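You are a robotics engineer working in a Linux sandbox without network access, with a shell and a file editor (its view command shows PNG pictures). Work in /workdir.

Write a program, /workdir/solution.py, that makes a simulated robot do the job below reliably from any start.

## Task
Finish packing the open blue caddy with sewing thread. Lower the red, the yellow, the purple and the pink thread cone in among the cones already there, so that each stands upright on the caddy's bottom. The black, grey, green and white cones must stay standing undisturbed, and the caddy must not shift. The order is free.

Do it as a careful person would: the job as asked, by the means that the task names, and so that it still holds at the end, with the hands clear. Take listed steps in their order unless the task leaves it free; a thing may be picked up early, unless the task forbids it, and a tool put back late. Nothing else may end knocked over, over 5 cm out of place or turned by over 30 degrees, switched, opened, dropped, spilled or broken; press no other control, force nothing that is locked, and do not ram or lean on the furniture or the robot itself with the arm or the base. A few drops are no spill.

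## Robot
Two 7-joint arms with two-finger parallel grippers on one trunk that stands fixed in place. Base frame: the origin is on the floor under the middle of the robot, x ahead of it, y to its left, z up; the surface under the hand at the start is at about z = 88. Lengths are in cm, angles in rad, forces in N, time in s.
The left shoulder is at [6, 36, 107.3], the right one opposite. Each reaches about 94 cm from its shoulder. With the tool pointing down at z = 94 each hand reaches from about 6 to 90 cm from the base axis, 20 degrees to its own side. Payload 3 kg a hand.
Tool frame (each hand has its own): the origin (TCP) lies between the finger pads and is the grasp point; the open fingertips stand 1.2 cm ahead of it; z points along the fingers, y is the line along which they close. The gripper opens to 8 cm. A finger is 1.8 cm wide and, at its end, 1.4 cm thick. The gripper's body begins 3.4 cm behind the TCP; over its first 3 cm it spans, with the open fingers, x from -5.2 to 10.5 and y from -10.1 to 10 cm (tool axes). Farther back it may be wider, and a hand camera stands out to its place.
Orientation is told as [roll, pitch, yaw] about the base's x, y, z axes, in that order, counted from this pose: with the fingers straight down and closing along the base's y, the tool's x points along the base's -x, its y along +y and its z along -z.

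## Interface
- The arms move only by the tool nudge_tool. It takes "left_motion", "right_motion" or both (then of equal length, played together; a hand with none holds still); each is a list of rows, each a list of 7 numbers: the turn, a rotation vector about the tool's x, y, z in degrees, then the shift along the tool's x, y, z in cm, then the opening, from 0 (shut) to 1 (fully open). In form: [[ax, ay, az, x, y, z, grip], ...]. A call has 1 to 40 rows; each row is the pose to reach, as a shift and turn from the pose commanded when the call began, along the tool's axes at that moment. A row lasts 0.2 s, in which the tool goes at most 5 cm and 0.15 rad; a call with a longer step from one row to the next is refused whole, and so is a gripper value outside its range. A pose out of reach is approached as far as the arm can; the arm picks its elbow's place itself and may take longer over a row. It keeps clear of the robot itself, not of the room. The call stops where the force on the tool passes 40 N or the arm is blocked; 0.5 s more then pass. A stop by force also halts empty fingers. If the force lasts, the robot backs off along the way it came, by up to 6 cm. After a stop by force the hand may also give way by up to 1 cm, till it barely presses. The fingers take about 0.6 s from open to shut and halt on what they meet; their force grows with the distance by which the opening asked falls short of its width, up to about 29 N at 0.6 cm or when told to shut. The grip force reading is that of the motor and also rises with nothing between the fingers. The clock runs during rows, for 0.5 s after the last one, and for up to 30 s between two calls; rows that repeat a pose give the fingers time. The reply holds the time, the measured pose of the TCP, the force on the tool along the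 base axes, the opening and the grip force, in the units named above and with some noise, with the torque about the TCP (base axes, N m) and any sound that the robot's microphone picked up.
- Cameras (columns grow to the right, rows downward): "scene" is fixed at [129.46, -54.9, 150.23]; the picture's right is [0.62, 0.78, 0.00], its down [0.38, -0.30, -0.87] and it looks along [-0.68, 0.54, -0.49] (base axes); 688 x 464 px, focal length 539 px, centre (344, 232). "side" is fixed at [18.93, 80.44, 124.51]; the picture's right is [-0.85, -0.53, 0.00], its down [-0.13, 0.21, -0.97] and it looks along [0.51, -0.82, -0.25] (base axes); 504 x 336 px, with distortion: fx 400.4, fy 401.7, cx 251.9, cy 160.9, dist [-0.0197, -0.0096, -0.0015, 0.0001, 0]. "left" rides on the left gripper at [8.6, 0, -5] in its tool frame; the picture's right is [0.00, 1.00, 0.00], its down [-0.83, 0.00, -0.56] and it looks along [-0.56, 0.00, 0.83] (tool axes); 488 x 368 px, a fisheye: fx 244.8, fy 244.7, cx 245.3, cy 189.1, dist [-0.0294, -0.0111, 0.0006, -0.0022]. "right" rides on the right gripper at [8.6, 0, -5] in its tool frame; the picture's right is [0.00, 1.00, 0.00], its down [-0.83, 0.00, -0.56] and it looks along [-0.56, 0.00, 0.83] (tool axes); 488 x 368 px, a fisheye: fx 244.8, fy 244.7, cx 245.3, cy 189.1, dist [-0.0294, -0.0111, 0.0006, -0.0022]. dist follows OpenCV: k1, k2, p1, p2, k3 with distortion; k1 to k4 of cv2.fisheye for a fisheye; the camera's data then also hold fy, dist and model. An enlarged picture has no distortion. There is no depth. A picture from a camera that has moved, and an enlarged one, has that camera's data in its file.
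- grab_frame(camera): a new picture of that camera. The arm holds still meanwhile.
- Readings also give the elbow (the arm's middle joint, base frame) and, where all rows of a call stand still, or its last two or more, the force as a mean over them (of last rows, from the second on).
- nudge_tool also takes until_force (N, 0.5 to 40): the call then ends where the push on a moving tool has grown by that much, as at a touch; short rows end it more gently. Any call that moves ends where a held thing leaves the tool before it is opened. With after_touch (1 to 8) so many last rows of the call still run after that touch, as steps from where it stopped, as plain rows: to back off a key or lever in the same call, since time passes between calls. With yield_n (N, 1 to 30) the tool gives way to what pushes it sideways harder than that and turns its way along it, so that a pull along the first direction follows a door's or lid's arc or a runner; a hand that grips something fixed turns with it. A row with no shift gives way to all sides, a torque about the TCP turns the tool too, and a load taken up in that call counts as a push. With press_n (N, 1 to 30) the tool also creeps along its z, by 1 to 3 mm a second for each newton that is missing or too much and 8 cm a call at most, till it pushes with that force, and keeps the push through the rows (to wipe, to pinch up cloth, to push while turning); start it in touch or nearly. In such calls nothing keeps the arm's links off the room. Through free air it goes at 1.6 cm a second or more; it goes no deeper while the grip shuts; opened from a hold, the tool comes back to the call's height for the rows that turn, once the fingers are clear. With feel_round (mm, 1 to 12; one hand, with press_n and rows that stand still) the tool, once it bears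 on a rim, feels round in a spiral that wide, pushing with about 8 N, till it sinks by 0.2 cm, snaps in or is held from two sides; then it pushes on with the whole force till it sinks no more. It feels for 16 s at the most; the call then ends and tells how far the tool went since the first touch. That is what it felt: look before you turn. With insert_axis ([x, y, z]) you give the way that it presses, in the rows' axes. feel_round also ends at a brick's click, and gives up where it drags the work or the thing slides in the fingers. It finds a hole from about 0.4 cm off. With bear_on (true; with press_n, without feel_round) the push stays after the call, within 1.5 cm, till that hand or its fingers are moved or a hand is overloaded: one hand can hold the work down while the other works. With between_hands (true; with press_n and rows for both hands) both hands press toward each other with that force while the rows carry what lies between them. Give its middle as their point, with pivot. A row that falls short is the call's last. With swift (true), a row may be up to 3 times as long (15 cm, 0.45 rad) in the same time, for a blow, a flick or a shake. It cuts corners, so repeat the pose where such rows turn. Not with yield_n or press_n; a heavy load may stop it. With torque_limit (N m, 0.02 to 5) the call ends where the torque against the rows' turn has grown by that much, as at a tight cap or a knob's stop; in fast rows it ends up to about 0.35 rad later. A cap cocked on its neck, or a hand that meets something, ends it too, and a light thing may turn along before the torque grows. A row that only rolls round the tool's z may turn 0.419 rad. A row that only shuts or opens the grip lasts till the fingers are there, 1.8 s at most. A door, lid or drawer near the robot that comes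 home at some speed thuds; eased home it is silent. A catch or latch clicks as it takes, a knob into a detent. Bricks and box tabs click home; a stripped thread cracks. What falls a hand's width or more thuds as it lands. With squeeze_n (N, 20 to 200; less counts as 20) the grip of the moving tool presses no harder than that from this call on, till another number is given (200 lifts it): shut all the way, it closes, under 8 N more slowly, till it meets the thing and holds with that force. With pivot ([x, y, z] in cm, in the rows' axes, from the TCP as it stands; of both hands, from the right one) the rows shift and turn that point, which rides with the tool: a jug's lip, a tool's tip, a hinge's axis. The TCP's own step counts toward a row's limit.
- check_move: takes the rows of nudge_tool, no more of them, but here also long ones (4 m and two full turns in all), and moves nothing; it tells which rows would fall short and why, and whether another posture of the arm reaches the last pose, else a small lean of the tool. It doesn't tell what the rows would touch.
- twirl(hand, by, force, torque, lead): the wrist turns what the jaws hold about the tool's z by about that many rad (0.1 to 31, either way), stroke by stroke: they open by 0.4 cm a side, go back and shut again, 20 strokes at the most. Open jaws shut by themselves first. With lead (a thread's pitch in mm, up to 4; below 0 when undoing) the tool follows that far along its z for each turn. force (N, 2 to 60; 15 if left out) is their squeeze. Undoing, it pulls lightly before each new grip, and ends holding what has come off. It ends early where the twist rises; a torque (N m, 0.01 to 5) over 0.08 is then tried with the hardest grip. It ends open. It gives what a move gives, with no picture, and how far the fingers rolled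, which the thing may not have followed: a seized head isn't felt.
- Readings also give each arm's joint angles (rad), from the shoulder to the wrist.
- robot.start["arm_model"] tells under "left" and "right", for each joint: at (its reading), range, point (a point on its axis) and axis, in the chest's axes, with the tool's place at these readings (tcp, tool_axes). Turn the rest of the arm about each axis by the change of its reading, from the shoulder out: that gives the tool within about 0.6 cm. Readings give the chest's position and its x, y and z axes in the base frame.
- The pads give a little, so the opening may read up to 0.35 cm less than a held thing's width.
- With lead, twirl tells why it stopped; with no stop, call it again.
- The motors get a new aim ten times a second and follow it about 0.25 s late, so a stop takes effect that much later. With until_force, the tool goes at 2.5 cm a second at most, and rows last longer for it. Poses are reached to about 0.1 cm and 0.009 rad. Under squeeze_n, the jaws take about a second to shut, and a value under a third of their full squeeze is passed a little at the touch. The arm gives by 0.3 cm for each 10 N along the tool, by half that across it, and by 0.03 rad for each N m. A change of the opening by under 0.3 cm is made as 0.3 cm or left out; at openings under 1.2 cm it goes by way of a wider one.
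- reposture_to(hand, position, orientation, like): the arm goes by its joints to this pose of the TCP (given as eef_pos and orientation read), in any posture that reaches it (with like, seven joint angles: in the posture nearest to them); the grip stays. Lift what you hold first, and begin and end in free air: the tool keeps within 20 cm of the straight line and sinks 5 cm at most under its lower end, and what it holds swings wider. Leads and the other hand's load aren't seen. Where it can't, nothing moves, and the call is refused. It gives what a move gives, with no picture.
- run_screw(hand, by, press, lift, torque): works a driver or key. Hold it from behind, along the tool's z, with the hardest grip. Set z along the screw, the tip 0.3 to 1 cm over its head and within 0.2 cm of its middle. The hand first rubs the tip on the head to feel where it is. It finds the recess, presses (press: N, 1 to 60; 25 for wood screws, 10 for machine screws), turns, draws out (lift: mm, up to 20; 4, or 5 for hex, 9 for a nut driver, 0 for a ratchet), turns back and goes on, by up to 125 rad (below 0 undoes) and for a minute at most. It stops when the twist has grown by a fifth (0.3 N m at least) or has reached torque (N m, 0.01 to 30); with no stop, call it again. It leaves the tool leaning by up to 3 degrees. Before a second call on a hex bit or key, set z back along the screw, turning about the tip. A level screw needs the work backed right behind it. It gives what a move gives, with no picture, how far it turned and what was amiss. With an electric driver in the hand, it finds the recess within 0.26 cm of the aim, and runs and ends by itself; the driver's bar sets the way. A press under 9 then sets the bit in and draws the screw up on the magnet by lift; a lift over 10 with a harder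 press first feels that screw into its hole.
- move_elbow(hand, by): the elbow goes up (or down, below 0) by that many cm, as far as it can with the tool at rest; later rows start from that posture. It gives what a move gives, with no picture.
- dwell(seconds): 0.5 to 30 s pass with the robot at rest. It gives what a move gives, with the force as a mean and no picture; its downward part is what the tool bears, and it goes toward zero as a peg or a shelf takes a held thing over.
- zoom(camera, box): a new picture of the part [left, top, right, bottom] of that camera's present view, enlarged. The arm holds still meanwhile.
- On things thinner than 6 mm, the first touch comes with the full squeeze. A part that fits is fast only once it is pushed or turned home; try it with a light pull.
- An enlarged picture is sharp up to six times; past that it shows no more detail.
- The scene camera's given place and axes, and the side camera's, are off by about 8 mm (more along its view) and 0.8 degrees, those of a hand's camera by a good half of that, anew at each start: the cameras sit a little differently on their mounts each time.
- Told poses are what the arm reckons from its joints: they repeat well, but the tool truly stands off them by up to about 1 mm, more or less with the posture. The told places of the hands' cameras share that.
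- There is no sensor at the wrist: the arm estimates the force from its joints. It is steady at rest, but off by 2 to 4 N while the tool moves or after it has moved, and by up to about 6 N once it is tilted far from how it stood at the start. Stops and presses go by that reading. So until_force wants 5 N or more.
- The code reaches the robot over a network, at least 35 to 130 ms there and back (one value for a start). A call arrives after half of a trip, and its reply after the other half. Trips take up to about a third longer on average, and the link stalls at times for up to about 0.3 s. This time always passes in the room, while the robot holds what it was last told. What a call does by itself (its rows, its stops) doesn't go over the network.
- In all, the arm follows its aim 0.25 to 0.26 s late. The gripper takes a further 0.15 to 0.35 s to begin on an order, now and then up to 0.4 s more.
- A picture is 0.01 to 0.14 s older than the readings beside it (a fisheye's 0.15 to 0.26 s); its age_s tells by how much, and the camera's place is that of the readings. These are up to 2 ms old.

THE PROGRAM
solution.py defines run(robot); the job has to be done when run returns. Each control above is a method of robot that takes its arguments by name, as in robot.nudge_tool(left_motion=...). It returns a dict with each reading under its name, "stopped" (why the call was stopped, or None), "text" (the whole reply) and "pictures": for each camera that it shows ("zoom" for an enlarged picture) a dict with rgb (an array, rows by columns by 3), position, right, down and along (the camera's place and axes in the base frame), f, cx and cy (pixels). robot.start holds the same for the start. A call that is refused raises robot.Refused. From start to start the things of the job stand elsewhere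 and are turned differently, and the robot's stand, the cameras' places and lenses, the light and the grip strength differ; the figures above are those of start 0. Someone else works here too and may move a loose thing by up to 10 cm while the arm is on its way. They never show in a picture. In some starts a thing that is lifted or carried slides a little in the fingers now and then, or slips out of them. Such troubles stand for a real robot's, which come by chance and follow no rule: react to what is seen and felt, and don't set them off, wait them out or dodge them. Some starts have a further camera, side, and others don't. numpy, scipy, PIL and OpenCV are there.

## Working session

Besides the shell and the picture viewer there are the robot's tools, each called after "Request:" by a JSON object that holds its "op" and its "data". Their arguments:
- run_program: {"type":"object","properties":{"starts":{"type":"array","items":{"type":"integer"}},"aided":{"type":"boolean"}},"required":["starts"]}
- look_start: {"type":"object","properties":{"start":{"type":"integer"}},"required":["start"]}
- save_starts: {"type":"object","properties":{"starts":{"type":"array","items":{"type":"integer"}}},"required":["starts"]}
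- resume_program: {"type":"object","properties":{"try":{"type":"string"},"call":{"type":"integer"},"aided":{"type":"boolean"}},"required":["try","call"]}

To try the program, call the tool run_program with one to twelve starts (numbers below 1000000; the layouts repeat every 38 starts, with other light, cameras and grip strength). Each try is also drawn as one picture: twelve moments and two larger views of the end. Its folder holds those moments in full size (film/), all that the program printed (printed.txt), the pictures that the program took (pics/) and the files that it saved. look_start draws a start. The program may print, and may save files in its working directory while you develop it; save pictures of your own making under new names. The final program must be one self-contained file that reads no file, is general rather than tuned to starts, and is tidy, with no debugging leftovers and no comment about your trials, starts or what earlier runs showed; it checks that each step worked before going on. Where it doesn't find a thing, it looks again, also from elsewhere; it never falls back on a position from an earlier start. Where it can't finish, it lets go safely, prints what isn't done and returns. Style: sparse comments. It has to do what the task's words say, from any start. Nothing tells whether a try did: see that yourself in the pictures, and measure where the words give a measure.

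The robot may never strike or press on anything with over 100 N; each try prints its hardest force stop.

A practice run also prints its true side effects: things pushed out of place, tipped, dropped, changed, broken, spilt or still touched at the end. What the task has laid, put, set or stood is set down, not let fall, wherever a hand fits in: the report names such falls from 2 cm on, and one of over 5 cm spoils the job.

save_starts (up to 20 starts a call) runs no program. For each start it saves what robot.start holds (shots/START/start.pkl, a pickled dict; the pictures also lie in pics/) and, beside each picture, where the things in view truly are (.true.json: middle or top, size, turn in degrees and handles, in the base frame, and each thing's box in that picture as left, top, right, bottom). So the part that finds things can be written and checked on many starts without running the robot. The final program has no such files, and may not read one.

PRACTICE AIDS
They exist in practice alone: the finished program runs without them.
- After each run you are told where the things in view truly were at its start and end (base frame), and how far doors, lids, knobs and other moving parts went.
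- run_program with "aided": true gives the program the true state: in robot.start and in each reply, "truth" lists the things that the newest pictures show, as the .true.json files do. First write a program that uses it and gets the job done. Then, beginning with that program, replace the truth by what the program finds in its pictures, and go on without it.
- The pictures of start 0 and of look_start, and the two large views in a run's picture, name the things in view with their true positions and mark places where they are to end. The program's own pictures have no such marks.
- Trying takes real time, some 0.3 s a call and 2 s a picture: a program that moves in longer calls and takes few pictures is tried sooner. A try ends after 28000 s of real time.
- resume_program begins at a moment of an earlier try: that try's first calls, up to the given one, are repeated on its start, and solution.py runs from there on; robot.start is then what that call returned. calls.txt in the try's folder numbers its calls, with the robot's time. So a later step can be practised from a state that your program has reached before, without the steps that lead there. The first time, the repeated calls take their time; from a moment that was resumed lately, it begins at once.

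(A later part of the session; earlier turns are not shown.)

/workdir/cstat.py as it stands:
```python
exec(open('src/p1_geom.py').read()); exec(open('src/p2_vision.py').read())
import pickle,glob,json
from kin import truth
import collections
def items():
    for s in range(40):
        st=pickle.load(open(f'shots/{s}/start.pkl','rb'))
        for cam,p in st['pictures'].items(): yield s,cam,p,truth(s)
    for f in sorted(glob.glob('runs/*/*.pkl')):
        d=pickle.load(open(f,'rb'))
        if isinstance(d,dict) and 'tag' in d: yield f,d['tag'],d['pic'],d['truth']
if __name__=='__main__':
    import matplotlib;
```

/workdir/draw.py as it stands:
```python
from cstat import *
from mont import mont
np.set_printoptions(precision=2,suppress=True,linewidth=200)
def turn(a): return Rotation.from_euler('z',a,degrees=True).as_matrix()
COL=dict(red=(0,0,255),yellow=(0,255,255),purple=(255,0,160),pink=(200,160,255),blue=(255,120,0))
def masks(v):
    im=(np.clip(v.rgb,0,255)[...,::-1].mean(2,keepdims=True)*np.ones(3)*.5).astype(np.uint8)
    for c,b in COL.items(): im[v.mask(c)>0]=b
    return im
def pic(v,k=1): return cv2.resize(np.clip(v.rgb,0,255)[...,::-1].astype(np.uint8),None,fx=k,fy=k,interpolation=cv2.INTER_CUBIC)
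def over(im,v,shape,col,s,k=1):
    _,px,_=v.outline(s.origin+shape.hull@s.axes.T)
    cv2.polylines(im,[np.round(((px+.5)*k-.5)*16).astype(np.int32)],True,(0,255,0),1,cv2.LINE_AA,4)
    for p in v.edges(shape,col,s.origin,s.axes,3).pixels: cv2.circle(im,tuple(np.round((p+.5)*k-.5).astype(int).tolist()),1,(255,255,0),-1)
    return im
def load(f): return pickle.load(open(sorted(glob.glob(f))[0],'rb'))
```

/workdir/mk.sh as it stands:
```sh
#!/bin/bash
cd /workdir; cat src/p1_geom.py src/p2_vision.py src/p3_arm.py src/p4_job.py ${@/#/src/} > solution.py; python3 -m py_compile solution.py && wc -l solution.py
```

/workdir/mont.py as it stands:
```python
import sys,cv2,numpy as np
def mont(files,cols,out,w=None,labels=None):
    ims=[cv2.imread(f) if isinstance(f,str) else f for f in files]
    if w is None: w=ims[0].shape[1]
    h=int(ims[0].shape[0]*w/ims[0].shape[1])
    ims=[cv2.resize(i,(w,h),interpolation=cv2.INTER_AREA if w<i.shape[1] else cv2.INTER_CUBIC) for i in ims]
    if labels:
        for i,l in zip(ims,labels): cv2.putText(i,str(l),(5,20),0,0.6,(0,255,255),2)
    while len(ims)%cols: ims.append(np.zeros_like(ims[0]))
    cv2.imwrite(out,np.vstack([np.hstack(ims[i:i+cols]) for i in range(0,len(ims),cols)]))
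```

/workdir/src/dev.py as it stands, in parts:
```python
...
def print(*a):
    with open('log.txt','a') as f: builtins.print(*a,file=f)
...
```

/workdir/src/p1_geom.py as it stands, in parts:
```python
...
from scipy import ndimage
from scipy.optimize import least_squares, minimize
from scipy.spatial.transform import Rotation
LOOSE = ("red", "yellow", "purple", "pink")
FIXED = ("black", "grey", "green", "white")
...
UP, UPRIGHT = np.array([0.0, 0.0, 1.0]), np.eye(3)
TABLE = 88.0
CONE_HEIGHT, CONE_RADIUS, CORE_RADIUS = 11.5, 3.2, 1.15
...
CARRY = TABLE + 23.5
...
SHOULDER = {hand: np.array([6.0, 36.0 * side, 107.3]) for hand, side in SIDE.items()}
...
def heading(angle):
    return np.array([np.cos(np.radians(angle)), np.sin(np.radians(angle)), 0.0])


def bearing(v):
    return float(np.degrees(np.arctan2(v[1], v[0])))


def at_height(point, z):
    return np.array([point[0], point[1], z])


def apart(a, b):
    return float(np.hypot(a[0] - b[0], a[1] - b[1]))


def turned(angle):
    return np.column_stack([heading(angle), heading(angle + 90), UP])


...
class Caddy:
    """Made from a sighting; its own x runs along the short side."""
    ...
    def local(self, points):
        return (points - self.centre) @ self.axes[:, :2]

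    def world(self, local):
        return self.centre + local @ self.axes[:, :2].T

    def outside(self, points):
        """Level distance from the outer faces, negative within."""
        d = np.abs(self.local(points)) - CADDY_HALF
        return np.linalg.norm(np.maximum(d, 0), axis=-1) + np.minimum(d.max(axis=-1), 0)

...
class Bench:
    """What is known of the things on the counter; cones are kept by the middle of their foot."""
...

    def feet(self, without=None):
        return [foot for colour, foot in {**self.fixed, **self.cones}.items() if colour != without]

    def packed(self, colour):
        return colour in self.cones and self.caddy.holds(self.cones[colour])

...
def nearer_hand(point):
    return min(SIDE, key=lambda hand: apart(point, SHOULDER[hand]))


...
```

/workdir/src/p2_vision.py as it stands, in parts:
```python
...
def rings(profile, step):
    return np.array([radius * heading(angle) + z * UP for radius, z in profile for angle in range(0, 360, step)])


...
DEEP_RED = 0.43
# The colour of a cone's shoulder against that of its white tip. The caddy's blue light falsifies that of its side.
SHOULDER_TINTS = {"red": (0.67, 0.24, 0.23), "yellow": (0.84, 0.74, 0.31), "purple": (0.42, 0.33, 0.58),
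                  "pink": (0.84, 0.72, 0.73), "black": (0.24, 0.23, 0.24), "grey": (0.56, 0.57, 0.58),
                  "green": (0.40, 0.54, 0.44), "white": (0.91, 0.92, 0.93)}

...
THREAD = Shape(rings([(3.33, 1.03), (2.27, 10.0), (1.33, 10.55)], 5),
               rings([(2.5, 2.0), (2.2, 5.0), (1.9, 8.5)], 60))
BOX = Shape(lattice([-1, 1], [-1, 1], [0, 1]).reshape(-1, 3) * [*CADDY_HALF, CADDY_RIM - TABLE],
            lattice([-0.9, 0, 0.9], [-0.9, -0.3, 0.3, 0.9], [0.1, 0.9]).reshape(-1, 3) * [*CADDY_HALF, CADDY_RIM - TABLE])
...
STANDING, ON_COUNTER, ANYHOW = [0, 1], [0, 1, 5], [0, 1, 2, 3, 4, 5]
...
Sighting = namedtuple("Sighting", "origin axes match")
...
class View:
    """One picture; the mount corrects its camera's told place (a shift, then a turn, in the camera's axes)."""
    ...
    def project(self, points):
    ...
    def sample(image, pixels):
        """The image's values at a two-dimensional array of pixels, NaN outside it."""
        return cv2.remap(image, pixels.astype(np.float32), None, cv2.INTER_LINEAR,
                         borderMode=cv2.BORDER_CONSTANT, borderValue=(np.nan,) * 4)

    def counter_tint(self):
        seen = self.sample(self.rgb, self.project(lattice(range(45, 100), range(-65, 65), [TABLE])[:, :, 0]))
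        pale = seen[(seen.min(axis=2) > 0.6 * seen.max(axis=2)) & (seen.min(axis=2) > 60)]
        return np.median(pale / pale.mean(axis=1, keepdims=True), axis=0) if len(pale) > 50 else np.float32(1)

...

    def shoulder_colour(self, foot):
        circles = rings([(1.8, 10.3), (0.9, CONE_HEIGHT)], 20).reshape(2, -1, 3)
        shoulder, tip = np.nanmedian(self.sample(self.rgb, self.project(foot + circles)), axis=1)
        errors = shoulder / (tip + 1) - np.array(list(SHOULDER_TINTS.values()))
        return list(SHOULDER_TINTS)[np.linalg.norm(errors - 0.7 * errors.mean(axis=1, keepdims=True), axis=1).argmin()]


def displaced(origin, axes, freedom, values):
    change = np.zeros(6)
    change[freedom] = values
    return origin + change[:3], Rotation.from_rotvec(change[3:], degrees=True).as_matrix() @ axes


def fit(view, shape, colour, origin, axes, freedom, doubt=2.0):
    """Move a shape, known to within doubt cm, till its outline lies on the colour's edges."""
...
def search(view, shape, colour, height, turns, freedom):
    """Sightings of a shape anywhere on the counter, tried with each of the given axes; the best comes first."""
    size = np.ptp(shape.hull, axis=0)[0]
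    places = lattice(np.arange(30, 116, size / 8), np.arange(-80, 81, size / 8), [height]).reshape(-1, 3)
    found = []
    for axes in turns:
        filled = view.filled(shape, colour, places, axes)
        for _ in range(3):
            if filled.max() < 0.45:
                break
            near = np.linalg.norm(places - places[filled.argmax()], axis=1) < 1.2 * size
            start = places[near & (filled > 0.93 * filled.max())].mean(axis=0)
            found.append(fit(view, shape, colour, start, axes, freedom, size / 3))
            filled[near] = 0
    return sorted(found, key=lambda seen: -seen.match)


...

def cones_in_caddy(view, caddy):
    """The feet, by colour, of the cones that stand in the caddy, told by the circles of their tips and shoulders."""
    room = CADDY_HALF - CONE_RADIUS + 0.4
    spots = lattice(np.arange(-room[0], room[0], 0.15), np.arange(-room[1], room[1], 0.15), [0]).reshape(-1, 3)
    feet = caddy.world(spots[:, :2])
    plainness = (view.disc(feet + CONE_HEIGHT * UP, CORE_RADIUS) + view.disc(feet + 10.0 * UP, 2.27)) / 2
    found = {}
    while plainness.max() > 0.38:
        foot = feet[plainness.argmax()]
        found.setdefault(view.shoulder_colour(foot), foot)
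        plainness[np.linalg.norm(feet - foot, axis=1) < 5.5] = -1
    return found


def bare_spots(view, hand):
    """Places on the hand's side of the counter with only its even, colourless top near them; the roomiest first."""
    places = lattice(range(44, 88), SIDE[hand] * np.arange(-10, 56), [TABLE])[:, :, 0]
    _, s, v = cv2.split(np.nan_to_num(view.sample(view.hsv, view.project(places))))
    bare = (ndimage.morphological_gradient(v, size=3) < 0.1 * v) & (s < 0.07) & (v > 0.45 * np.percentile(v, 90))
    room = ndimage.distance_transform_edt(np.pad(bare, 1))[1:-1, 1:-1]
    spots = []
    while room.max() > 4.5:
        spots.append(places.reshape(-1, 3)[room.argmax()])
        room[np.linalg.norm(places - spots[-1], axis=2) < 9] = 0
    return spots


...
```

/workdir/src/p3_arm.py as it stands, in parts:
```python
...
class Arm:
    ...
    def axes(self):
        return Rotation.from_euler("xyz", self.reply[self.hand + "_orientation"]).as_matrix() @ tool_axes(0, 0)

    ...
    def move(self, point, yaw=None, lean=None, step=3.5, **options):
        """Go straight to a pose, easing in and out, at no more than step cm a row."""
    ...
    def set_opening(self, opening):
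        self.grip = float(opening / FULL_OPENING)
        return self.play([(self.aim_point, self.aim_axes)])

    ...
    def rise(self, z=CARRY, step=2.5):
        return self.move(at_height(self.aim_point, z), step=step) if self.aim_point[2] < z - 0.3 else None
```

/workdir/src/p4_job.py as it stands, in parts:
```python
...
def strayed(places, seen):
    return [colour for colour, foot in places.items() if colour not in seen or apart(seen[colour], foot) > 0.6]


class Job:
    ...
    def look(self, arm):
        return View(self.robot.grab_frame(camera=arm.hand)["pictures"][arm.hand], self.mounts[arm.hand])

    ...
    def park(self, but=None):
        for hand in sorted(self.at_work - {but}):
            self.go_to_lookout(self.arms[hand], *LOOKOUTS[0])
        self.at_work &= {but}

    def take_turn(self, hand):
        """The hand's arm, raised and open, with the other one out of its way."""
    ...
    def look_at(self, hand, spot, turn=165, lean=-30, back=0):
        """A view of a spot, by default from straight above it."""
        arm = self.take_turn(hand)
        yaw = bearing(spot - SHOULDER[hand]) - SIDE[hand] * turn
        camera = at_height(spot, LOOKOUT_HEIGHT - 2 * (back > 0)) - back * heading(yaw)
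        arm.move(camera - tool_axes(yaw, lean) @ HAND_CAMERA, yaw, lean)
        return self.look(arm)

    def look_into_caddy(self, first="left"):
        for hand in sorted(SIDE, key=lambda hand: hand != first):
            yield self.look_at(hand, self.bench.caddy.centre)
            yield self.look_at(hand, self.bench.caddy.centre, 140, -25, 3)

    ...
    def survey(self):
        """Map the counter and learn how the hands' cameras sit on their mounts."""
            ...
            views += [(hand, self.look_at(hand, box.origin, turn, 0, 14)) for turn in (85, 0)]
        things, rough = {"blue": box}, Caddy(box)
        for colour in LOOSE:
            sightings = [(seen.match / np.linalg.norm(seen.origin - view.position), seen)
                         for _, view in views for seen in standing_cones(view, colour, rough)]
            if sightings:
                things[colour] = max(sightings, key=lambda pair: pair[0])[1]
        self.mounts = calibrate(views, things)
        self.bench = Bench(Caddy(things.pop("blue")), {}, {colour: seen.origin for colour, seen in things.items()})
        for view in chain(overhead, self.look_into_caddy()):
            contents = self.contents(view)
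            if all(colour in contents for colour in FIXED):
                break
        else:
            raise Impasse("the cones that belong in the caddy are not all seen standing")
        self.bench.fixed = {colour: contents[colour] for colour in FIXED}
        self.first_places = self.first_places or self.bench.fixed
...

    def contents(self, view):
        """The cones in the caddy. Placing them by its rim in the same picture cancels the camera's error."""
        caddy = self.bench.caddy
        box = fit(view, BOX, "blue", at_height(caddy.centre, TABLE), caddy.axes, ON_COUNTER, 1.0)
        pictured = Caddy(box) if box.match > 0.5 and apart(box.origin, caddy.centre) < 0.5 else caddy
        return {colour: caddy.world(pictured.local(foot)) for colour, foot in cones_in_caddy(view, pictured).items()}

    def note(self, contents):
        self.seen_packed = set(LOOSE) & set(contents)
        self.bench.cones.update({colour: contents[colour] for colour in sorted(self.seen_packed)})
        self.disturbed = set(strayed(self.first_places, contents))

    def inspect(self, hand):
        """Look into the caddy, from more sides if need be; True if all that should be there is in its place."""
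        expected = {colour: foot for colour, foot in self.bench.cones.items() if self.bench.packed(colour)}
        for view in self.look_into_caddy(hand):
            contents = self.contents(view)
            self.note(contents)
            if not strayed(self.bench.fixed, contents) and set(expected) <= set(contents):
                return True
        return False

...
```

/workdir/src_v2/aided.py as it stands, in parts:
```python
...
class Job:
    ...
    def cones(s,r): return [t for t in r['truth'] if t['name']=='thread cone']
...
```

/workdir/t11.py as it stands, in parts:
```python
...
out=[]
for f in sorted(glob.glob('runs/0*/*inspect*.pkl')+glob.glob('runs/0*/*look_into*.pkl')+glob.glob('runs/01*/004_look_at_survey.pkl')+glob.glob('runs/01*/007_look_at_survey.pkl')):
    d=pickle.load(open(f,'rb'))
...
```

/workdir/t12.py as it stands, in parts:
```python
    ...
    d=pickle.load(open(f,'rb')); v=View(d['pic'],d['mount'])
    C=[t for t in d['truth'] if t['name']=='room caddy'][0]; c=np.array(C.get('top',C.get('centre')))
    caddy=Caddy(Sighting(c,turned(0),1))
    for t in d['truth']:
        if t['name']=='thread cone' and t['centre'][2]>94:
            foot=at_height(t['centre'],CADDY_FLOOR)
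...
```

View /workdir/v/a.png

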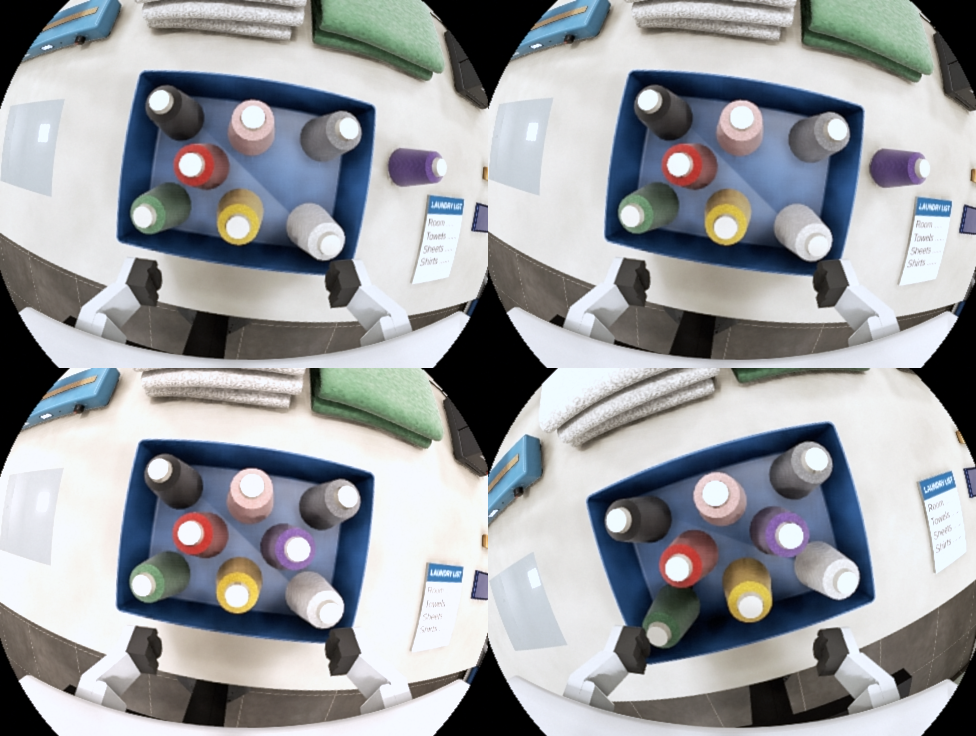

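```bash
cd /workdir && python3 - <<'E'
def sub(path,a,b):
    s=open(path).read(); assert s.count(a)==1,(path,a,s.count(a)); open(path,'w').write(s.replace(a,b))
p1,p2,p3,p4=[f'src/{n}.py' for n in ('p1_geom','p2_vision','p3_arm','p4_job')]
s=open(p2).read()
a=s.index('    def shoulder_colour'); b=s.index('\n\ndef displaced')
s=s[:a]+'''    def tint_errors(self, foot):
        """How unlike each of the shoulder tints that of the cone at foot is; its brightness counts for little."""
        circles = rings([(1.8, 10.3), (0.9, CONE_HEIGHT)], 20).reshape(2, -1, 3)
        shoulder, tip = np.nanmedian(self.sample(self.rgb, self.project(foot + circles)), axis=1)
        errors = shoulder / (tip.mean() + 1) - np.array(list(SHOULDER_TINTS.values()))
        return np.linalg.norm(errors - 0.75 * errors.mean(axis=1, keepdims=True), axis=1)
'''+s[b:]
a=s.index('    found = {}\n    while plainness'); b=s.index('\n\ndef bare_spots')
s=s[:a]+'''    found = []
    while plainness.max() > 0.38:
        found.append(feet[plainness.argmax()])
        plainness[np.linalg.norm(feet - found[-1], axis=1) < 5.5] = -1
    errors = np.reshape([view.tint_errors(foot) for foot in found], (-1, len(SHOULDER_TINTS)))
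    return {list(SHOULDER_TINTS)[tint]: found[cone] for cone, tint in zip(*linear_sum_assignment(errors ** 2))}
'''+s[b:]
s=s.replace('''"grey": (0.56, 0.57, 0.58),''','''"grey": (0.57, 0.58, 0.61),''').replace('"white": (0.91, 0.92, 0.93)','"white": (0.91, 0.92, 0.94)')
s=s.replace("# The colour of a cone's shoulder against that of its white tip. The caddy's blue light falsifies that of its side.",
 "# A cone's shoulder against the brightness of its white tip. The caddy's blue light falsifies the colour of its side.")
open(p2,'w').write(s)
sub(p1,'import least_squares, minimize','import least_squares, linear_sum_assignment, minimize')
E
cat > t13.py <<'E'
from draw import *
import collections,sys
names=['red','yellow','purple','pink','black','grey','green','white']
gain=np.array(eval(sys.argv[1])); N=0; bad=0; M=[]
for f in sorted(glob.glob('runs/0*/*inspect*.pkl')+glob.glob('runs/0*/*look_into*.pkl')):
    d=pickle.load(open(f,'rb'))
    if 'mount' not in d: continue
    T=[t for t in d['truth'] if t['name']=='thread cone']
    C=[t for t in d['truth'] if t['name']=='room caddy']
    if not C: continue
    C=C[0]; c=np.array(C.get('top',C.get('centre')))
    d['pic']['rgb']=np.clip(d['pic']['rgb']*gain,0,255)
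    v=View(d['pic'],d['mount'])
    caddy=Caddy(Sighting(c,turned(C['yaw']+90),1))
    box=fit(v,BOX,'blue',at_height(caddy.centre,TABLE),caddy.axes,ON_COUNTER,1.0)
    pictured=Caddy(box); found=cones_in_caddy(v,pictured)
    n=sum(t['centre'][2]>94 for t in T); N+=1
    if n!=len(found): print('count',f,n,len(found))
    for col,foot in found.items():
        foot2=caddy.world(pictured.local(foot))
        i=min(range(len(T)),key=lambda i:apart(T[i]['centre'],foot2)); k=i-len(T)
        if (k>=-4 or len(T)==8) and names[k]!=col or (k<-4 and col not in LOOSE): print('wrong',f,names[k],col)
        e=v.tint_errors(foot); j=list(SHOULDER_TINTS).index(col); M.append((e[j],np.delete(e,j).min()-e[j]))
M=np.array(M); print(gain,N,'own err',np.percentile(M[:,0],[50,99,100]),'margin',np.percentile(M[:,1],[0,1,5,50]))
E
(python3 t13.py '[1,1,1]' > o1.txt; python3 t13.py '[.6,.6,.6]' >> o1.txt) & (python3 t13.py '[1.2,1.15,1.1]' > o2.txt; python3 t13.py '[1.05,1.1,1.2]' >> o2.txt); wait; tail -n 12 o1.txt o2.txt
```

```text
==> o1.txt <==
[1 1 1] 145 own err [0.02 0.07 0.12] margin [-0.05  0.06  0.08  0.12]
[0.6 0.6 0.6] 145 own err [0.02 0.07 0.12] margin [-0.05  0.06  0.08  0.12]

==> o2.txt <==
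wrong runs/010_start45/018_look_at_inspect.pkl grey pink
wrong runs/016_start71/031_look_at_look_into_caddy.pkl pink white
wrong runs/016_start71/031_look_at_look_into_caddy.pkl white pink
[1.2  1.15 1.1 ] 145 own err [0.02 0.15 0.22] margin [-0.1  -0.02  0.05  0.12]
wrong runs/016_start71/031_look_at_look_into_caddy.pkl pink white
wrong runs/016_start71/031_look_at_look_into_caddy.pkl white pink
[1.05 1.1  1.2 ] 145 own err [0.02 0.09 0.15] margin [-0.05  0.03  0.07  0.12]
```

```bash
cd /workdir && python3 - <<'E'
def sub(path,a,b):
    s=open(path).read(); assert s.count(a)==1,(path,a,s.count(a)); open(path,'w').write(s.replace(a,b))
p1,p2,p3,p4=[f'src/{n}.py' for n in ('p1_geom','p2_vision','p3_arm','p4_job')]
sub(p2,'''    return {list(SHOULDER_TINTS)[tint]: found[cone] for cone, tint in zip(*linear_sum_assignment(errors ** 2))}
''','''    colours = list(SHOULDER_TINTS)
    pairs = zip(*linear_sum_assignment(errors ** 2 - 0.01 * np.isin(colours, FIXED)))
    return {colours[tint]: found[cone] for cone, tint in pairs}
''')
sub(p2,'''        pale = seen[(seen.min(axis=2) > 0.6 * seen.max(axis=2)) & (seen.min(axis=2) > 60)]
''','''        least, most = seen.min(axis=2), seen.max(axis=2)
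        pale = seen[(least > 0.6 * most) & (least > 60) & (most < 250)]
''')
sub(p4,'''        expected = {colour: foot for colour, foot in self.bench.cones.items() if self.bench.packed(colour)}
        for view in self.look_into_caddy(hand):
            contents = self.contents(view)
            self.note(contents)
            if not strayed(self.bench.fixed, contents) and set(expected) <= set(contents):
                return True
''','''        for view in self.look_into_caddy(hand):
            contents = self.contents(view)
            if not strayed(self.bench.fixed, contents) and set(filter(self.bench.packed, LOOSE)) <= set(contents):
                self.note(contents)
                return True
''')
E
(python3 t13.py '[1,1,1]' > o1.txt; python3 t13.py '[1.3,1.3,1.3]' >> o1.txt) & (python3 t13.py '[1.2,1.15,1.1]' > o2.txt; python3 t13.py '[1.05,1.1,1.2]' >> o2.txt); wait; tail -n 12 o1.txt o2.txt
```

```text
==> o1.txt <==
wrong runs/016_start71/031_look_at_look_into_caddy.pkl pink white
wrong runs/016_start71/031_look_at_look_into_caddy.pkl white grey
wrong runs/016_start71/032_look_at_look_into_caddy.pkl grey pink
wrong runs/016_start71/032_look_at_look_into_caddy.pkl pink grey
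wrong runs/016_start71/038_look_at_look_into_caddy.pkl grey pink
wrong runs/016_start71/038_look_at_look_into_caddy.pkl pink grey
wrong runs/016_start71/045_look_at_look_into_caddy.pkl grey pink
wrong runs/016_start71/045_look_at_look_into_caddy.pkl pink white
wrong runs/016_start71/045_look_at_look_into_caddy.pkl white grey
wrong runs/016_start71/046_look_at_look_into_caddy.pkl grey pink
wrong runs/016_start71/046_look_at_look_into_caddy.pkl pink grey
[1.3 1.3 1.3] 145 own err [0.04 0.18 0.21] margin [-0.13 -0.11  0.    0.12]

==> o2.txt <==
wrong runs/016_start71/030_look_at_look_into_caddy.pkl grey pink
wrong runs/016_start71/030_look_at_look_into_caddy.pkl pink grey
wrong runs/016_start71/031_look_at_look_into_caddy.pkl pink white
wrong runs/016_start71/031_look_at_look_into_caddy.pkl white pink
wrong runs/016_start71/045_look_at_look_into_caddy.pkl grey pink
wrong runs/016_start71/045_look_at_look_into_caddy.pkl pink grey
[1.2  1.15 1.1 ] 145 own err [0.02 0.13 0.19] margin [-0.12 -0.05  0.06  0.12]
[1.05 1.1  1.2 ] 145 own err [0.02 0.09 0.13] margin [-0.1   0.03  0.07  0.12]
```

```bash
cd /workdir && python3 - <<'E'
def sub(path,a,b):
    s=open(path).read(); assert s.count(a)==1,(path,a,s.count(a)); open(path,'w').write(s.replace(a,b))
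p1,p2,p3,p4=[f'src/{n}.py' for n in ('p1_geom','p2_vision','p3_arm','p4_job')]
sub(p1,'''    def feet(self, without=None):
        return [foot for colour, foot in {**self.fixed, **self.cones}.items() if colour != without]
''','''    def places(self):
        return {**self.fixed, **self.cones}

    def feet(self, without=None):
        return [foot for colour, foot in self.places().items() if colour != without]
''')
sub(p2,'''def cones_in_caddy(view, caddy):
    """The feet, by colour, of the cones that stand in the caddy, told by the circles of their tips and shoulders."""''',
'''def cones_in_caddy(view, caddy, known):
    """The feet, by colour, of the cones that stand in the caddy, found by the circles of their tips and shoulders.

    Which is which is told by their tints and by where they are known to have stood."""''')
sub(p2,'''    errors = np.reshape([view.tint_errors(foot) for foot in found], (-1, len(SHOULDER_TINTS)))
    colours = list(SHOULDER_TINTS)
    pairs = zip(*linear_sum_assignment(errors ** 2 - 0.01 * np.isin(colours, FIXED)))
    return {colours[tint]: found[cone] for cone, tint in pairs}
''','''    colours = list(SHOULDER_TINTS)
    costs = np.zeros((len(found), len(colours)))
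    for cost, foot in zip(costs, found):
        was_there = np.array([colour in known and apart(known[colour], foot) < 1.5 for colour in colours])
        cost += view.tint_errors(foot) ** 2 - 0.03 * np.isin(colours, FIXED) - 0.1 * was_there
    return {colours[tint]: found[cone] for cone, tint in zip(*linear_sum_assignment(costs))}
''')
sub(p4,'''    def contents(self, view):''','''    def contents(self, view, known):''')
sub(p4,'''        return {colour: caddy.world(pictured.local(foot)) for colour, foot in cones_in_caddy(view, pictured).items()}
''','''        found = cones_in_caddy(view, pictured, known)
        return {colour: caddy.world(pictured.local(foot)) for colour, foot in found.items()}
''')
sub(p4,'''        self.bench = Bench(Caddy(things.pop("blue"))''','''        known = self.bench.places()
        self.bench = Bench(Caddy(things.pop("blue"))''')
sub(p4,'''            contents = self.contents(view)
            if all(''','''            contents = self.contents(view, known)
            if all(''')
sub(p4,'''            contents = self.contents(view)
            if not strayed''','''            contents = self.contents(view, self.bench.places())
            if not strayed''')
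E
sed -i 's/cones_in_caddy(v,pictured)/cones_in_caddy(v,pictured,{})/' t13.py; python3 t13.py '[1,1,1]'; ./mk.sh dev.py; python3 - <<'E'
import pickle
st=pickle.load(open('/workdir/shots/0/start.pkl','rb'))
print(st.keys()); print(st['arm_model']['left'])
E
```

```text
[1 1 1] 145 own err [0.02 0.06 0.09] margin [0.01 0.06 0.08 0.12]
1003 solution.py
dict_keys(['stopped', 'text', 'time', 'left_eef_pos', 'left_orientation', 'left_contact_force', 'left_ft_torque', 'left_opening', 'left_gripper_force', 'left_joint angles', 'left_elbow', 'right_eef_pos', 'right_orientation', 'right_contact_force', 'right_ft_torque', 'right_opening', 'right_gripper_force', 'right_joint angles', 'right_elbow', 'chest position', 'chest axes', 'pictures', 'arm_model'])
{'at': [0.13753, -0.29426, 0.14416, 2.26718, 0.04573, 1.16815, 0.25429], 'range': [[-2.86234, 2.86234], [-1.72788, 1.72788], [-2.86234, 2.86234], [0.10472, 3.03687], [-2.86234, 2.86234], [-0.57596, 3.12414], [-3.64774, 2.07694]], 'point': [[6.0, 36.0, 0.0], [6.0, 36.0, 0.0], [-3.08, 37.26, 30.24], [4.5, 35.01, 32.61], [41.67, 24.83, 25.07], [41.67, 24.83, 25.07], [50.16, 22.59, 14.35]], 'axis': [[0.0, 0.0, -1.0], [0.137, 0.9906, 0.0], [0.2873, -0.0397, -0.957], [0.2718, 0.9615, 0.0417], [-0.8889, 0.2342, 0.3937], [0.2546, 0.967, -0.0004], [0.0021, -0.0001, 1.0]], 'slides': [False, False, False, False, False, False, False], 'tcp': [50.14, 22.59, 4.35], 'tool_axes': [[-1.0, 0.0032, 0.0021], [0.0032, 1.0, 0.0001], [-0.0021, 0.0001, -1.0]]}
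```

```bash
cd /workdir && cp -r src src_v3 && cat > src/topple.py <<'E'


# ---- development: push a cone over
def _push(job, colour, direction):
    foot=job.bench.cones[colour]; hand=nearer_hand(foot); arm=job.take_turn(hand)
    out=bearing(foot-SHOULDER[hand]); lean=0 if apart(foot,SHOULDER[hand])<66 else 30
    d=heading(direction)
    arm.set_opening(0)
    arm.move(at_height(foot-5.5*d,CARRY),out,lean)
    arm.move(at_height(foot-5.5*d,TABLE+10.8),step=2)
    arm.move(at_height(foot+3.5*d,TABLE+10.8),step=1.0)
    arm.rise(); job.robot.dwell(seconds=3); arm.set_opening(8)
def _free(job,colour,direction):
    foot=job.bench.cones[colour]
    P=[foot+k*heading(direction) for k in (-7,-3,3,8,14)]
    return all(job.bench.caddy.outside(p)>6 and 46<p[0]<94 and min(apart(p,f) for f in job.bench.feet(colour))>8 for p in P)
E
cat > src/exp1.py <<'E'
def run(robot):
    job=Job(robot); job.survey(); rng=np.random.default_rng(int(abs(robot.start['left_eef_pos'][0])*100))
    for colour in LOOSE:
        for _ in range(30):
            a=rng.uniform(0,360)
            if _free(job,colour,a):
                print('PUSH',colour,job.bench.cones[colour],a); _push(job,colour,a)
                foot=job.bench.cones[colour]+6*heading(a)
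                for pose in ((0,0,14),(85,0,14),(165,-30,0)): job.look_at(nearer_hand(foot),foot,*pose)
                r=robot.grab_frame(camera=nearer_hand(foot))
                print('TRUTH',min((t for t in r['truth'] if t['name']=='thread cone'),key=lambda t:apart(t['centre'],foot)))
                break
    job.park()
    for arm in job.arms.values(): job.look(arm)
E
./mk.sh dev.py topple.py exp1.py
```

```text
1033 solution.py
```

Request:
{"op": "run_program", "data": {"starts": [74,69,72], "aided": true}}

```text
start 74: the program ran to its end; ended at 195 s after 88 calls; force stops 0; side effects: none; picture: runs/017_start74/film.png
truly, at the start (base frame, cm): thread cone middle [54.5, 25.5, 93.7], turned -152.0 degrees; room caddy top [66.2, -2.0, 88.3], turned -90.0 degrees; thread cone middle [90.5, 37.3, 93.7], turned -106.0 degrees; thread cone middle [53.2, -26.9, 93.7], turned -158.0 degrees; thread cone middle [86.2, -33.1, 93.7], turned -93.0 degrees; thread cone middle [72.7, 8.5, 94.1], turned 180.0 degrees; thread cone middle [72.7, -12.5, 94.1], turned 180.0 degrees; thread cone middle [59.7, 8.5, 94.1], turned 180.0 degrees; thread cone middle [59.7, -12.5, 94.1], turned 180.0 degrees; room caddy middle [66.2, -2.0, 93.0], turned -90.0 degrees; film sleeve middle [75.0, 45.0, 88.0], its own corners [[85.0, 58.0, 88.0], [65.0, 58.0, 88.0], [65.0, 32.0, 88.0], [85.0, 32.0, 88.0]], 100% lying open; laundry list pad middle [68.0, -48.0, 88.4], turned -86.0 degrees; bag sealer arm middle [102.0, 40.7, 103.9], turned to -0.0 degrees (shut 0.0, open 18.0); bag sealer timer dial middle [96.8, 30.0, 91.2], turned to -80.0 degrees (shut -80.0, open 80.0)
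truly, at the end (base frame, cm): thread cone middle [63.0, 22.9, 90.7], turned -104.0 degrees; room caddy top [66.2, -2.0, 88.3], turned -90.0 degrees; thread cone middle [89.5, 28.4, 90.6], turned 154.0 degrees; thread cone middle [61.7, -24.8, 90.6], turned -46.0 degrees; thread cone middle [77.4, -31.6, 90.6], turned -101.0 degrees; thread cone middle [72.7, 8.5, 94.1], turned 180.0 degrees; thread cone middle [72.7, -12.5, 94.1], turned 180.0 degrees; thread cone middle [59.7, 8.5, 94.1], turned 180.0 degrees; thread cone middle [59.7, -12.5, 94.1], turned 180.0 degrees; laundry list pad middle [68.0, -48.0, 88.4], turned -86.0 degrees; film sleeve middle [75.0, 45.0, 88.0], its own corners [[85.0, 58.0, 88.0], [65.0, 58.0, 88.0], [65.0, 32.0, 88.0], [85.0, 32.0, 88.0]], 100% lying open
truly, parts that move: bag sealer arm turns from 0 (shut) to 18 (open) degrees: -0 at the start, -0 to -0 on the way, -0 at the end; bag sealer timer dial turns from -80 (shut) to 80 (open) degrees: -80 at the start, -80 to -80 on the way, -80 at the end; tickets drawer slides from 0 (shut) to 390 (open) mm: 0 at the start, 0 to 0 on the way, 0 at the end; ticket printer power switch turns from 0 (shut) to 24 (open) degrees: -0 at the start, -0 to -0 on the way, -0 at the end; ticket printer lid turns from 0 (shut) to 95 (open) degrees: -0 at the start, -0 to -0 on the way, -0 at the end; ticket printer print key slides from 0 (shut) to 3 (open) mm: -0 at the start, -0 to -0 on the way, -0 at the end

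start 69: the program ran to its end; ended at 152 s after 70 calls; force stops 0; side effects: none; picture: runs/017_start69/film.png
truly, at the start (base frame, cm): thread cone middle [62.5, 7.6, 93.7], turned -26.0 degrees; thread cone middle [94.5, 35.4, 93.7], turned 104.0 degrees; thread cone middle [65.8, -8.1, 93.7], turned -107.0 degrees; thread cone middle [85.7, -29.7, 93.7], turned 113.0 degrees; thread cone middle [91.4, 8.5, 94.1], turned 180.0 degrees; thread cone middle [91.4, -12.5, 94.1], turned 180.0 degrees; thread cone middle [78.4, 8.5, 94.1], turned 180.0 degrees; thread cone middle [78.4, -12.5, 94.1], turned 180.0 degrees; laundry list pad middle [73.0, -48.0, 88.4], turned -86.0 degrees; film sleeve middle [80.0, 45.0, 88.0], its own corners [[90.0, 58.0, 88.0], [70.0, 58.0, 88.0], [70.0, 32.0, 88.0], [90.0, 32.0, 88.0]], 100% lying open; room caddy middle [84.9, -2.0, 93.0], turned -90.0 degrees
truly, at the end (base frame, cm): thread cone middle [57.8, 0.0, 90.6], turned -31.0 degrees; thread cone middle [94.5, 35.4, 93.7], turned 104.0 degrees; thread cone middle [64.3, -16.8, 90.7], turned 140.0 degrees; thread cone middle [77.9, -34.2, 90.7], turned 119.0 degrees; thread cone middle [91.4, 8.5, 94.1], turned 180.0 degrees; thread cone middle [91.4, -12.5, 94.1], turned 180.0 degrees; thread cone middle [78.4, 8.5, 94.1], turned 180.0 degrees; thread cone middle [78.4, -12.5, 94.1], turned 180.0 degrees; laundry list pad middle [73.0, -48.0, 88.4], turned -86.0 degrees
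truly, parts that move: bag sealer timer dial turns from -80 (shut) to 80 (open) degrees: -80 at the start, -80 to -80 on the way, -80 at the end; tickets drawer slides from 0 (shut) to 390 (open) mm: 0 at the start, 0 to 0 on the way, 0 at the end; ticket printer print key slides from 0 (shut) to 3 (open) mm: -0 at the start, -0 to -0 on the way, -0 at the end; ticket printer power switch turns from 0 (shut) to 24 (open) degrees: -0 at the start, -0 to -0 on the way, -0 at the end

start 72: the program ran to its end; ended at 188 s after 87 calls; force stops 0; side effects: thread cone on the floor; picture: runs/017_start72/film.png
truly, at the start (base frame, cm): thread cone middle [54.9, 24.1, 93.7], turned 17.0 degrees; room caddy top [67.4, -2.0, 88.3], turned -90.0 degrees; thread cone middle [89.1, 40.3, 93.7], turned 96.0 degrees; thread cone middle [63.6, -35.5, 93.7], turned -37.0 degrees; thread cone middle [90.0, -18.9, 93.7], turned -143.0 degrees; thread cone middle [73.9, 8.5, 94.1], turned 180.0 degrees; thread cone middle [73.9, -12.5, 94.1], turned 180.0 degrees; thread cone middle [60.9, 8.5, 94.1], turned 180.0 degrees; thread cone middle [60.9, -12.5, 94.1], turned 180.0 degrees; room caddy middle [67.4, -2.0, 93.0], turned -90.0 degrees; laundry list pad middle [68.0, -48.0, 88.4], turned -86.0 degrees
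truly, at the end (base frame, cm): thread cone middle [52.7, 17.2, 2.1], turned -75.0 degrees; room caddy top [67.4, -2.0, 88.3], turned -90.0 degrees; thread cone middle [83.3, 33.5, 90.6], turned 142.0 degrees; thread cone middle [63.5, -27.6, 93.7], turned -36.0 degrees; thread cone middle [88.3, -10.2, 90.6], turned -170.0 degrees; thread cone middle [73.9, 8.5, 94.1], turned 180.0 degrees; thread cone middle [73.9, -12.5, 94.1], turned 180.0 degrees; thread cone middle [60.9, 8.5, 94.1], turned 180.0 degrees; thread cone middle [60.9, -12.5, 94.1], turned 180.0 degrees; laundry list pad middle [68.0, -48.0, 88.4], turned -86.0 degrees; film sleeve middle [75.0, 45.0, 88.0], its own corners [[85.0, 58.0, 88.0], [65.0, 58.0, 88.0], [65.0, 32.0, 88.0], [85.0, 32.0, 88.0]], 100% lying open
truly, parts that move: bag sealer timer dial turns from -80 (shut) to 80 (open) degrees: -80 at the start, -80 to -80 on the way, -80 at the end; tickets drawer slides from 0 (shut) to 390 (open) mm: 0 at the start, 0 to 0 on the way, 0 at the end; bag sealer arm turns from 0 (shut) to 18 (open) degrees: -0 at the start, -0 to -0 on the way, -0 at the end; ticket printer print key slides from 0 (shut) to 3 (open) mm: -0 at the start, -0 to -0 on the way, -0 at the end
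```

```bash
cd /workdir && grep -hE "PUSH|TRUTH" runs/017*/log.txt | cut -c1-220; cat > t14.py <<'E'
from draw import *
LAID=Rotation.from_euler('y',96.7,degrees=True).as_matrix()
ims=[]
for r in sorted(glob.glob('runs/017*')):
  L=open(r+'/log.txt').read().split('\n'); col=None
  for l in L:
    if l.startswith('PUSH'): col=l.split()[1]
    if l.strip().startswith('look') and 'look_at_run' in l:
        d=load(f"{r}/{int(l.split()[1]):03d}_*"); v=View(d['pic'],d['mount'])
        T=[t for t in d['truth'] if t['name']=='thread cone' and t['tilt']>30]
        st=search(v,THREAD,col,TABLE,[UPRIGHT],STANDING)[:1]
        ly=search(v,THREAD,col,TABLE+3.3,[turned(a)@LAID for a in range(0,360,30)],ON_COUNTER)[:1]
        s=f"{r[-2:]} {l.split()[1]} {col} stand {st[0].match if st else 0:.2f} "
        im=pic(v)
        if ly:
            y=ly[0]; c=y.origin+5.75*y.axes[:,2]; fr=fit(v,THREAD,col,y.origin,y.axes,ANYHOW)
            s+=f"lie {y.match:.2f} centre {c} dir {bearing(y.axes[:,2]):.0f} free z{(fr.origin+5.75*fr.axes[:,2])[2]:.2f} tilt{np.degrees(np.arccos(fr.axes[2,2])):.0f} m{fr.match:.2f}"
            if T: t=min(T,key=lambda t:apart(t['centre'],c)); s+=f" err {c-t['centre']} tilt {t['tilt']}"
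            over(im,v,THREAD,col,y)
        print(s); ims.append(im)
cv2.imwrite('v/a.png',np.vstack([np.hstack(ims[i:i+3]) for i in (0,3,9)]))
E
python3 t14.py
```

```text
PUSH red [62.49  7.66 88.  ] 241.45116785807323
TRUTH {'name': 'thread cone', 'centre': [57.8, 0.0, 90.6], 'size': [6.0, 6.0, 11.5], 'yaw': -31.0, 'tilt': 93, 'foot_top_z': [86.9, 94.4]}
PUSH purple [65.89 -8.08 88.  ] 265.3623916532165
TRUTH {'name': 'thread cone', 'centre': [64.3, -16.8, 90.7], 'size': [6.0, 6.0, 11.5], 'yaw': 140.0, 'tilt': 93, 'foot_top_z': [87.1, 94.3]}
PUSH pink [ 85.7  -29.55  88.  ] 215.60937994100237
TRUTH {'name': 'thread cone', 'centre': [77.9, -34.2, 90.7], 'size': [6.0, 6.0, 11.5], 'yaw': 119.0, 'tilt': 93, 'foot_top_z': [86.9, 94.4]}
PUSH red [54.98 24.08 88.  ] 231.9756511669257
TRUTH {'name': 'thread cone', 'centre': [52.7, 17.2, 2.1], 'size': [6.0, 6.0, 11.5], 'yaw': -75.0, 'tilt': 98, 'foot_top_z': [-2.3, 6.5]}
PUSH yellow [88.44 39.12 88.  ] 231.0088718577554
TRUTH {'name': 'thread cone', 'centre': [83.3, 33.5, 90.6], 'size': [6.0, 6.0, 11.5], 'yaw': 142.0, 'tilt': 93, 'foot_top_z': [86.1, 95.2]}
PUSH purple [ 63.56 -35.55  88.  ] 124.78378685534497
TRUTH {'name': 'thread cone', 'centre': [63.5, -27.6, 93.7], 'size': [6.0, 6.0, 11.5], 'yaw': -36.0, 'tilt': 0, 'foot_top_z': [88.0, 99.5]}
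PUSH pink [ 89.89 -18.92  88.  ] 100.07925248759668
TRUTH {'name': 'thread cone', 'centre': [88.3, -10.2, 90.6], 'size': [6.0, 6.0, 11.5], 'yaw': -170.0, 'tilt': 93, 'foot_top_z': [86.3, 95.0]}
PUSH red [54.48 25.46 88.  ] 351.61640317974036
TRUTH {'name': 'thread cone', 'centre': [63.0, 22.9, 90.7], 'size': [6.0, 6.0, 11.5], 'yaw': -104.0, 'tilt': 93, 'foot_top_z': [86.2, 95.2]}
PUSH yellow [90.23 36.24 88.  ] 267.53364260865845
TRUTH {'name': 'thread cone', 'centre': [89.5, 28.4, 90.6], 'size': [6.0, 6.0, 11.5], 'yaw': 154.0, 'tilt': 93, 'foot_top_z': [86.9, 94.4]}
PUSH purple [ 53.   -26.86  88.  ] 338.3770199965581
TRUTH {'name': 'thread cone', 'centre': [61.7, -24.8, 90.6], 'size': [6.0, 6.0, 11.5], 'yaw': -46.0, 'tilt': 94, 'foot_top_z': [87.0, 94.3]}
PUSH pink [ 85.86 -32.98  88.  ] 162.10220510188546
TRUTH {'name': 'thread cone', 'centre': [77.4, -31.6, 90.6], 'size': [6.0, 6.0, 11.5], 'yaw': -101.0, 'tilt': 94, 'foot_top_z': [87.1, 94.2]}
69 10 red stand 0.37 lie 1.00 centre [57.89  0.09 90.63] dir -119 free z90.40 tilt96 m1.00 err [0.09 0.09 0.03] tilt 93
69 11 red stand 0.37 lie 0.73 centre [57.82  0.14 90.63] dir -121 free z87.04 tilt100 m0.74 err [0.02 0.14 0.03] tilt 93
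69 12 red stand 0.46 lie 0.99 centre [57.88  0.19 90.63] dir -121 free z91.04 tilt96 m0.99 err [0.08 0.19 0.03] tilt 93
69 13 purple stand 0.22 lie 1.00 centre [ 64.31 -16.66  90.63] dir -98 free z89.83 tilt90 m1.00 err [ 0.01  0.14 -0.07] tilt 93
69 14 purple stand 0.23 lie 1.00 centre [ 64.35 -16.74  90.63] dir -100 free z90.07 tilt94 m1.00 err [ 0.05  0.06 -0.07] tilt 93
69 15 purple stand 0.47 lie 1.00 centre [ 64.28 -16.78  90.63] dir -99 free z90.19 tilt96 m1.00 err [-0.02  0.02 -0.07] tilt 93
69 16 pink stand 0.33 lie 1.00 centre [ 77.9  -34.17  90.63] dir -151 free z90.35 tilt91 m1.00 err [ 0.    0.03 -0.07] tilt 93
69 17 pink stand 0.24 lie 0.94 centre [ 78.21 -34.13  90.63] dir -153 free z89.99 tilt87 m1.00 err [ 0.31  0.07 -0.07] tilt 93
69 18 pink stand 0.51 lie 0.98 centre [ 77.97 -34.19  90.63] dir -151 free z90.34 tilt99 m1.00 err [ 0.07  0.01 -0.07] tilt 93
72 10 red stand 0.00 
72 11 red stand 0.00 
72 12 red stand 0.00 
72 13 yellow stand 0.23 lie 1.00 centre [83.58 33.52 90.63] dir -130 free z89.78 tilt91 m1.00 err [0.28 0.02 0.03] tilt 93
72 14 yellow stand 0.29 lie 0.78 centre [83.17 33.18 90.63] dir -132 free z89.90 tilt90 m1.00 err [-0.13 -0.32  0.03] tilt 93
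72 15 yellow stand 0.51 lie 1.00 centre [83.42 33.66 90.63] dir -131 free z89.96 tilt100 m1.00 err [0.12 0.16 0.03] tilt 93
72 16 purple stand 0.99 lie 0.64 centre [ 65.91 -27.26  90.63] dir 8 free z92.48 tilt48 m0.61 err [ 13.21 -44.46  88.53] tilt 98
72 17 purple stand 1.00 lie 0.64 centre [ 63.84 -25.24  90.63] dir 83 free z93.68 tilt57 m0.58 err [ 11.14 -42.44  88.53] tilt 98
72 18 purple stand 0.86 lie 0.40 centre [ 65.17 -26.69  90.63] dir 20 free z88.10 tilt150 m0.55 err [ 12.47 -43.89  88.53] tilt 98
72 19 pink stand 0.29 lie 0.81 centre [ 88.15 -10.24  90.63] dir 99 free z88.55 tilt92 m0.97 err [-0.15 -0.04  0.03] tilt 93
72 20 pink stand 0.14 lie 0.50 centre [ 88.42 -11.45  90.63] dir -56 free z81.83 tilt77 m0.64 err [ 0.12 -1.25  0.03] tilt 93
72 21 pink stand 0.52 lie 0.99 centre [ 88.3  -10.3   90.63] dir 101 free z90.17 tilt99 m1.00 err [ 0.   -0.1   0.03] tilt 93
74 11 red stand 0.35 lie 0.52 centre [61.73 23.39 90.63] dir 147 free z82.40 tilt71 m0.74 err [-1.27  0.49 -0.07] tilt 93
74 12 red stand 0.33 lie 1.00 centre [63.19 22.83 90.63] dir -19 free z90.62 tilt90 m1.00 err [ 0.19 -0.07 -0.07] tilt 93
74 13 red stand 0.49 lie 1.00 centre [62.86 22.96 90.63] dir -18 free z90.64 tilt97 m1.00 err [-0.14  0.06 -0.07] tilt 93
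74 14 yellow stand 0.40 lie 0.99 centre [89.59 28.43 90.63] dir -95 free z89.95 tilt102 m1.00 err [0.09 0.03 0.03] tilt 93
74 15 yellow stand 0.29 lie 0.51 centre [89.55 29.7  90.63] dir 96 free z89.02 tilt89 m0.56 err [0.05 1.3  0.03] tilt 93
74 16 yellow stand 0.52 lie 0.99 centre [89.49 28.63 90.63] dir -96 free z89.86 tilt100 m1.00 err [-0.01  0.23  0.03] tilt 93
74 17 purple stand 0.40 lie 0.46 centre [ 60.19 -25.28  90.63] dir -153 free z93.86 tilt96 m0.35 err [-1.51 -0.48  0.03] tilt 94
74 18 purple stand 0.32 lie 0.99 centre [ 61.93 -24.76  90.63] dir 13 free z89.68 tilt91 m1.00 err [0.23 0.04 0.03] tilt 94
74 19 purple stand 0.37 lie 1.00 centre [ 61.68 -24.8   90.63] dir 12 free z89.99 tilt96 m1.00 err [-0.02  0.    0.03] tilt 94
74 20 pink stand 0.45 lie 1.00 centre [ 77.26 -31.62  90.63] dir 168 free z90.66 tilt90 m1.00 err [-0.14 -0.02  0.03] tilt 94
74 21 pink stand 0.29 lie 1.00 centre [ 77.11 -31.67  90.63] dir 168 free z90.27 tilt90 m1.00 err [-0.29 -0.07  0.03] tilt 94
74 22 pink stand 0.51 lie 1.00 centre [ 77.31 -31.66  90.63] dir 169 free z90.80 tilt98 m1.00 err [-0.09 -0.06  0.03] tilt 94
```

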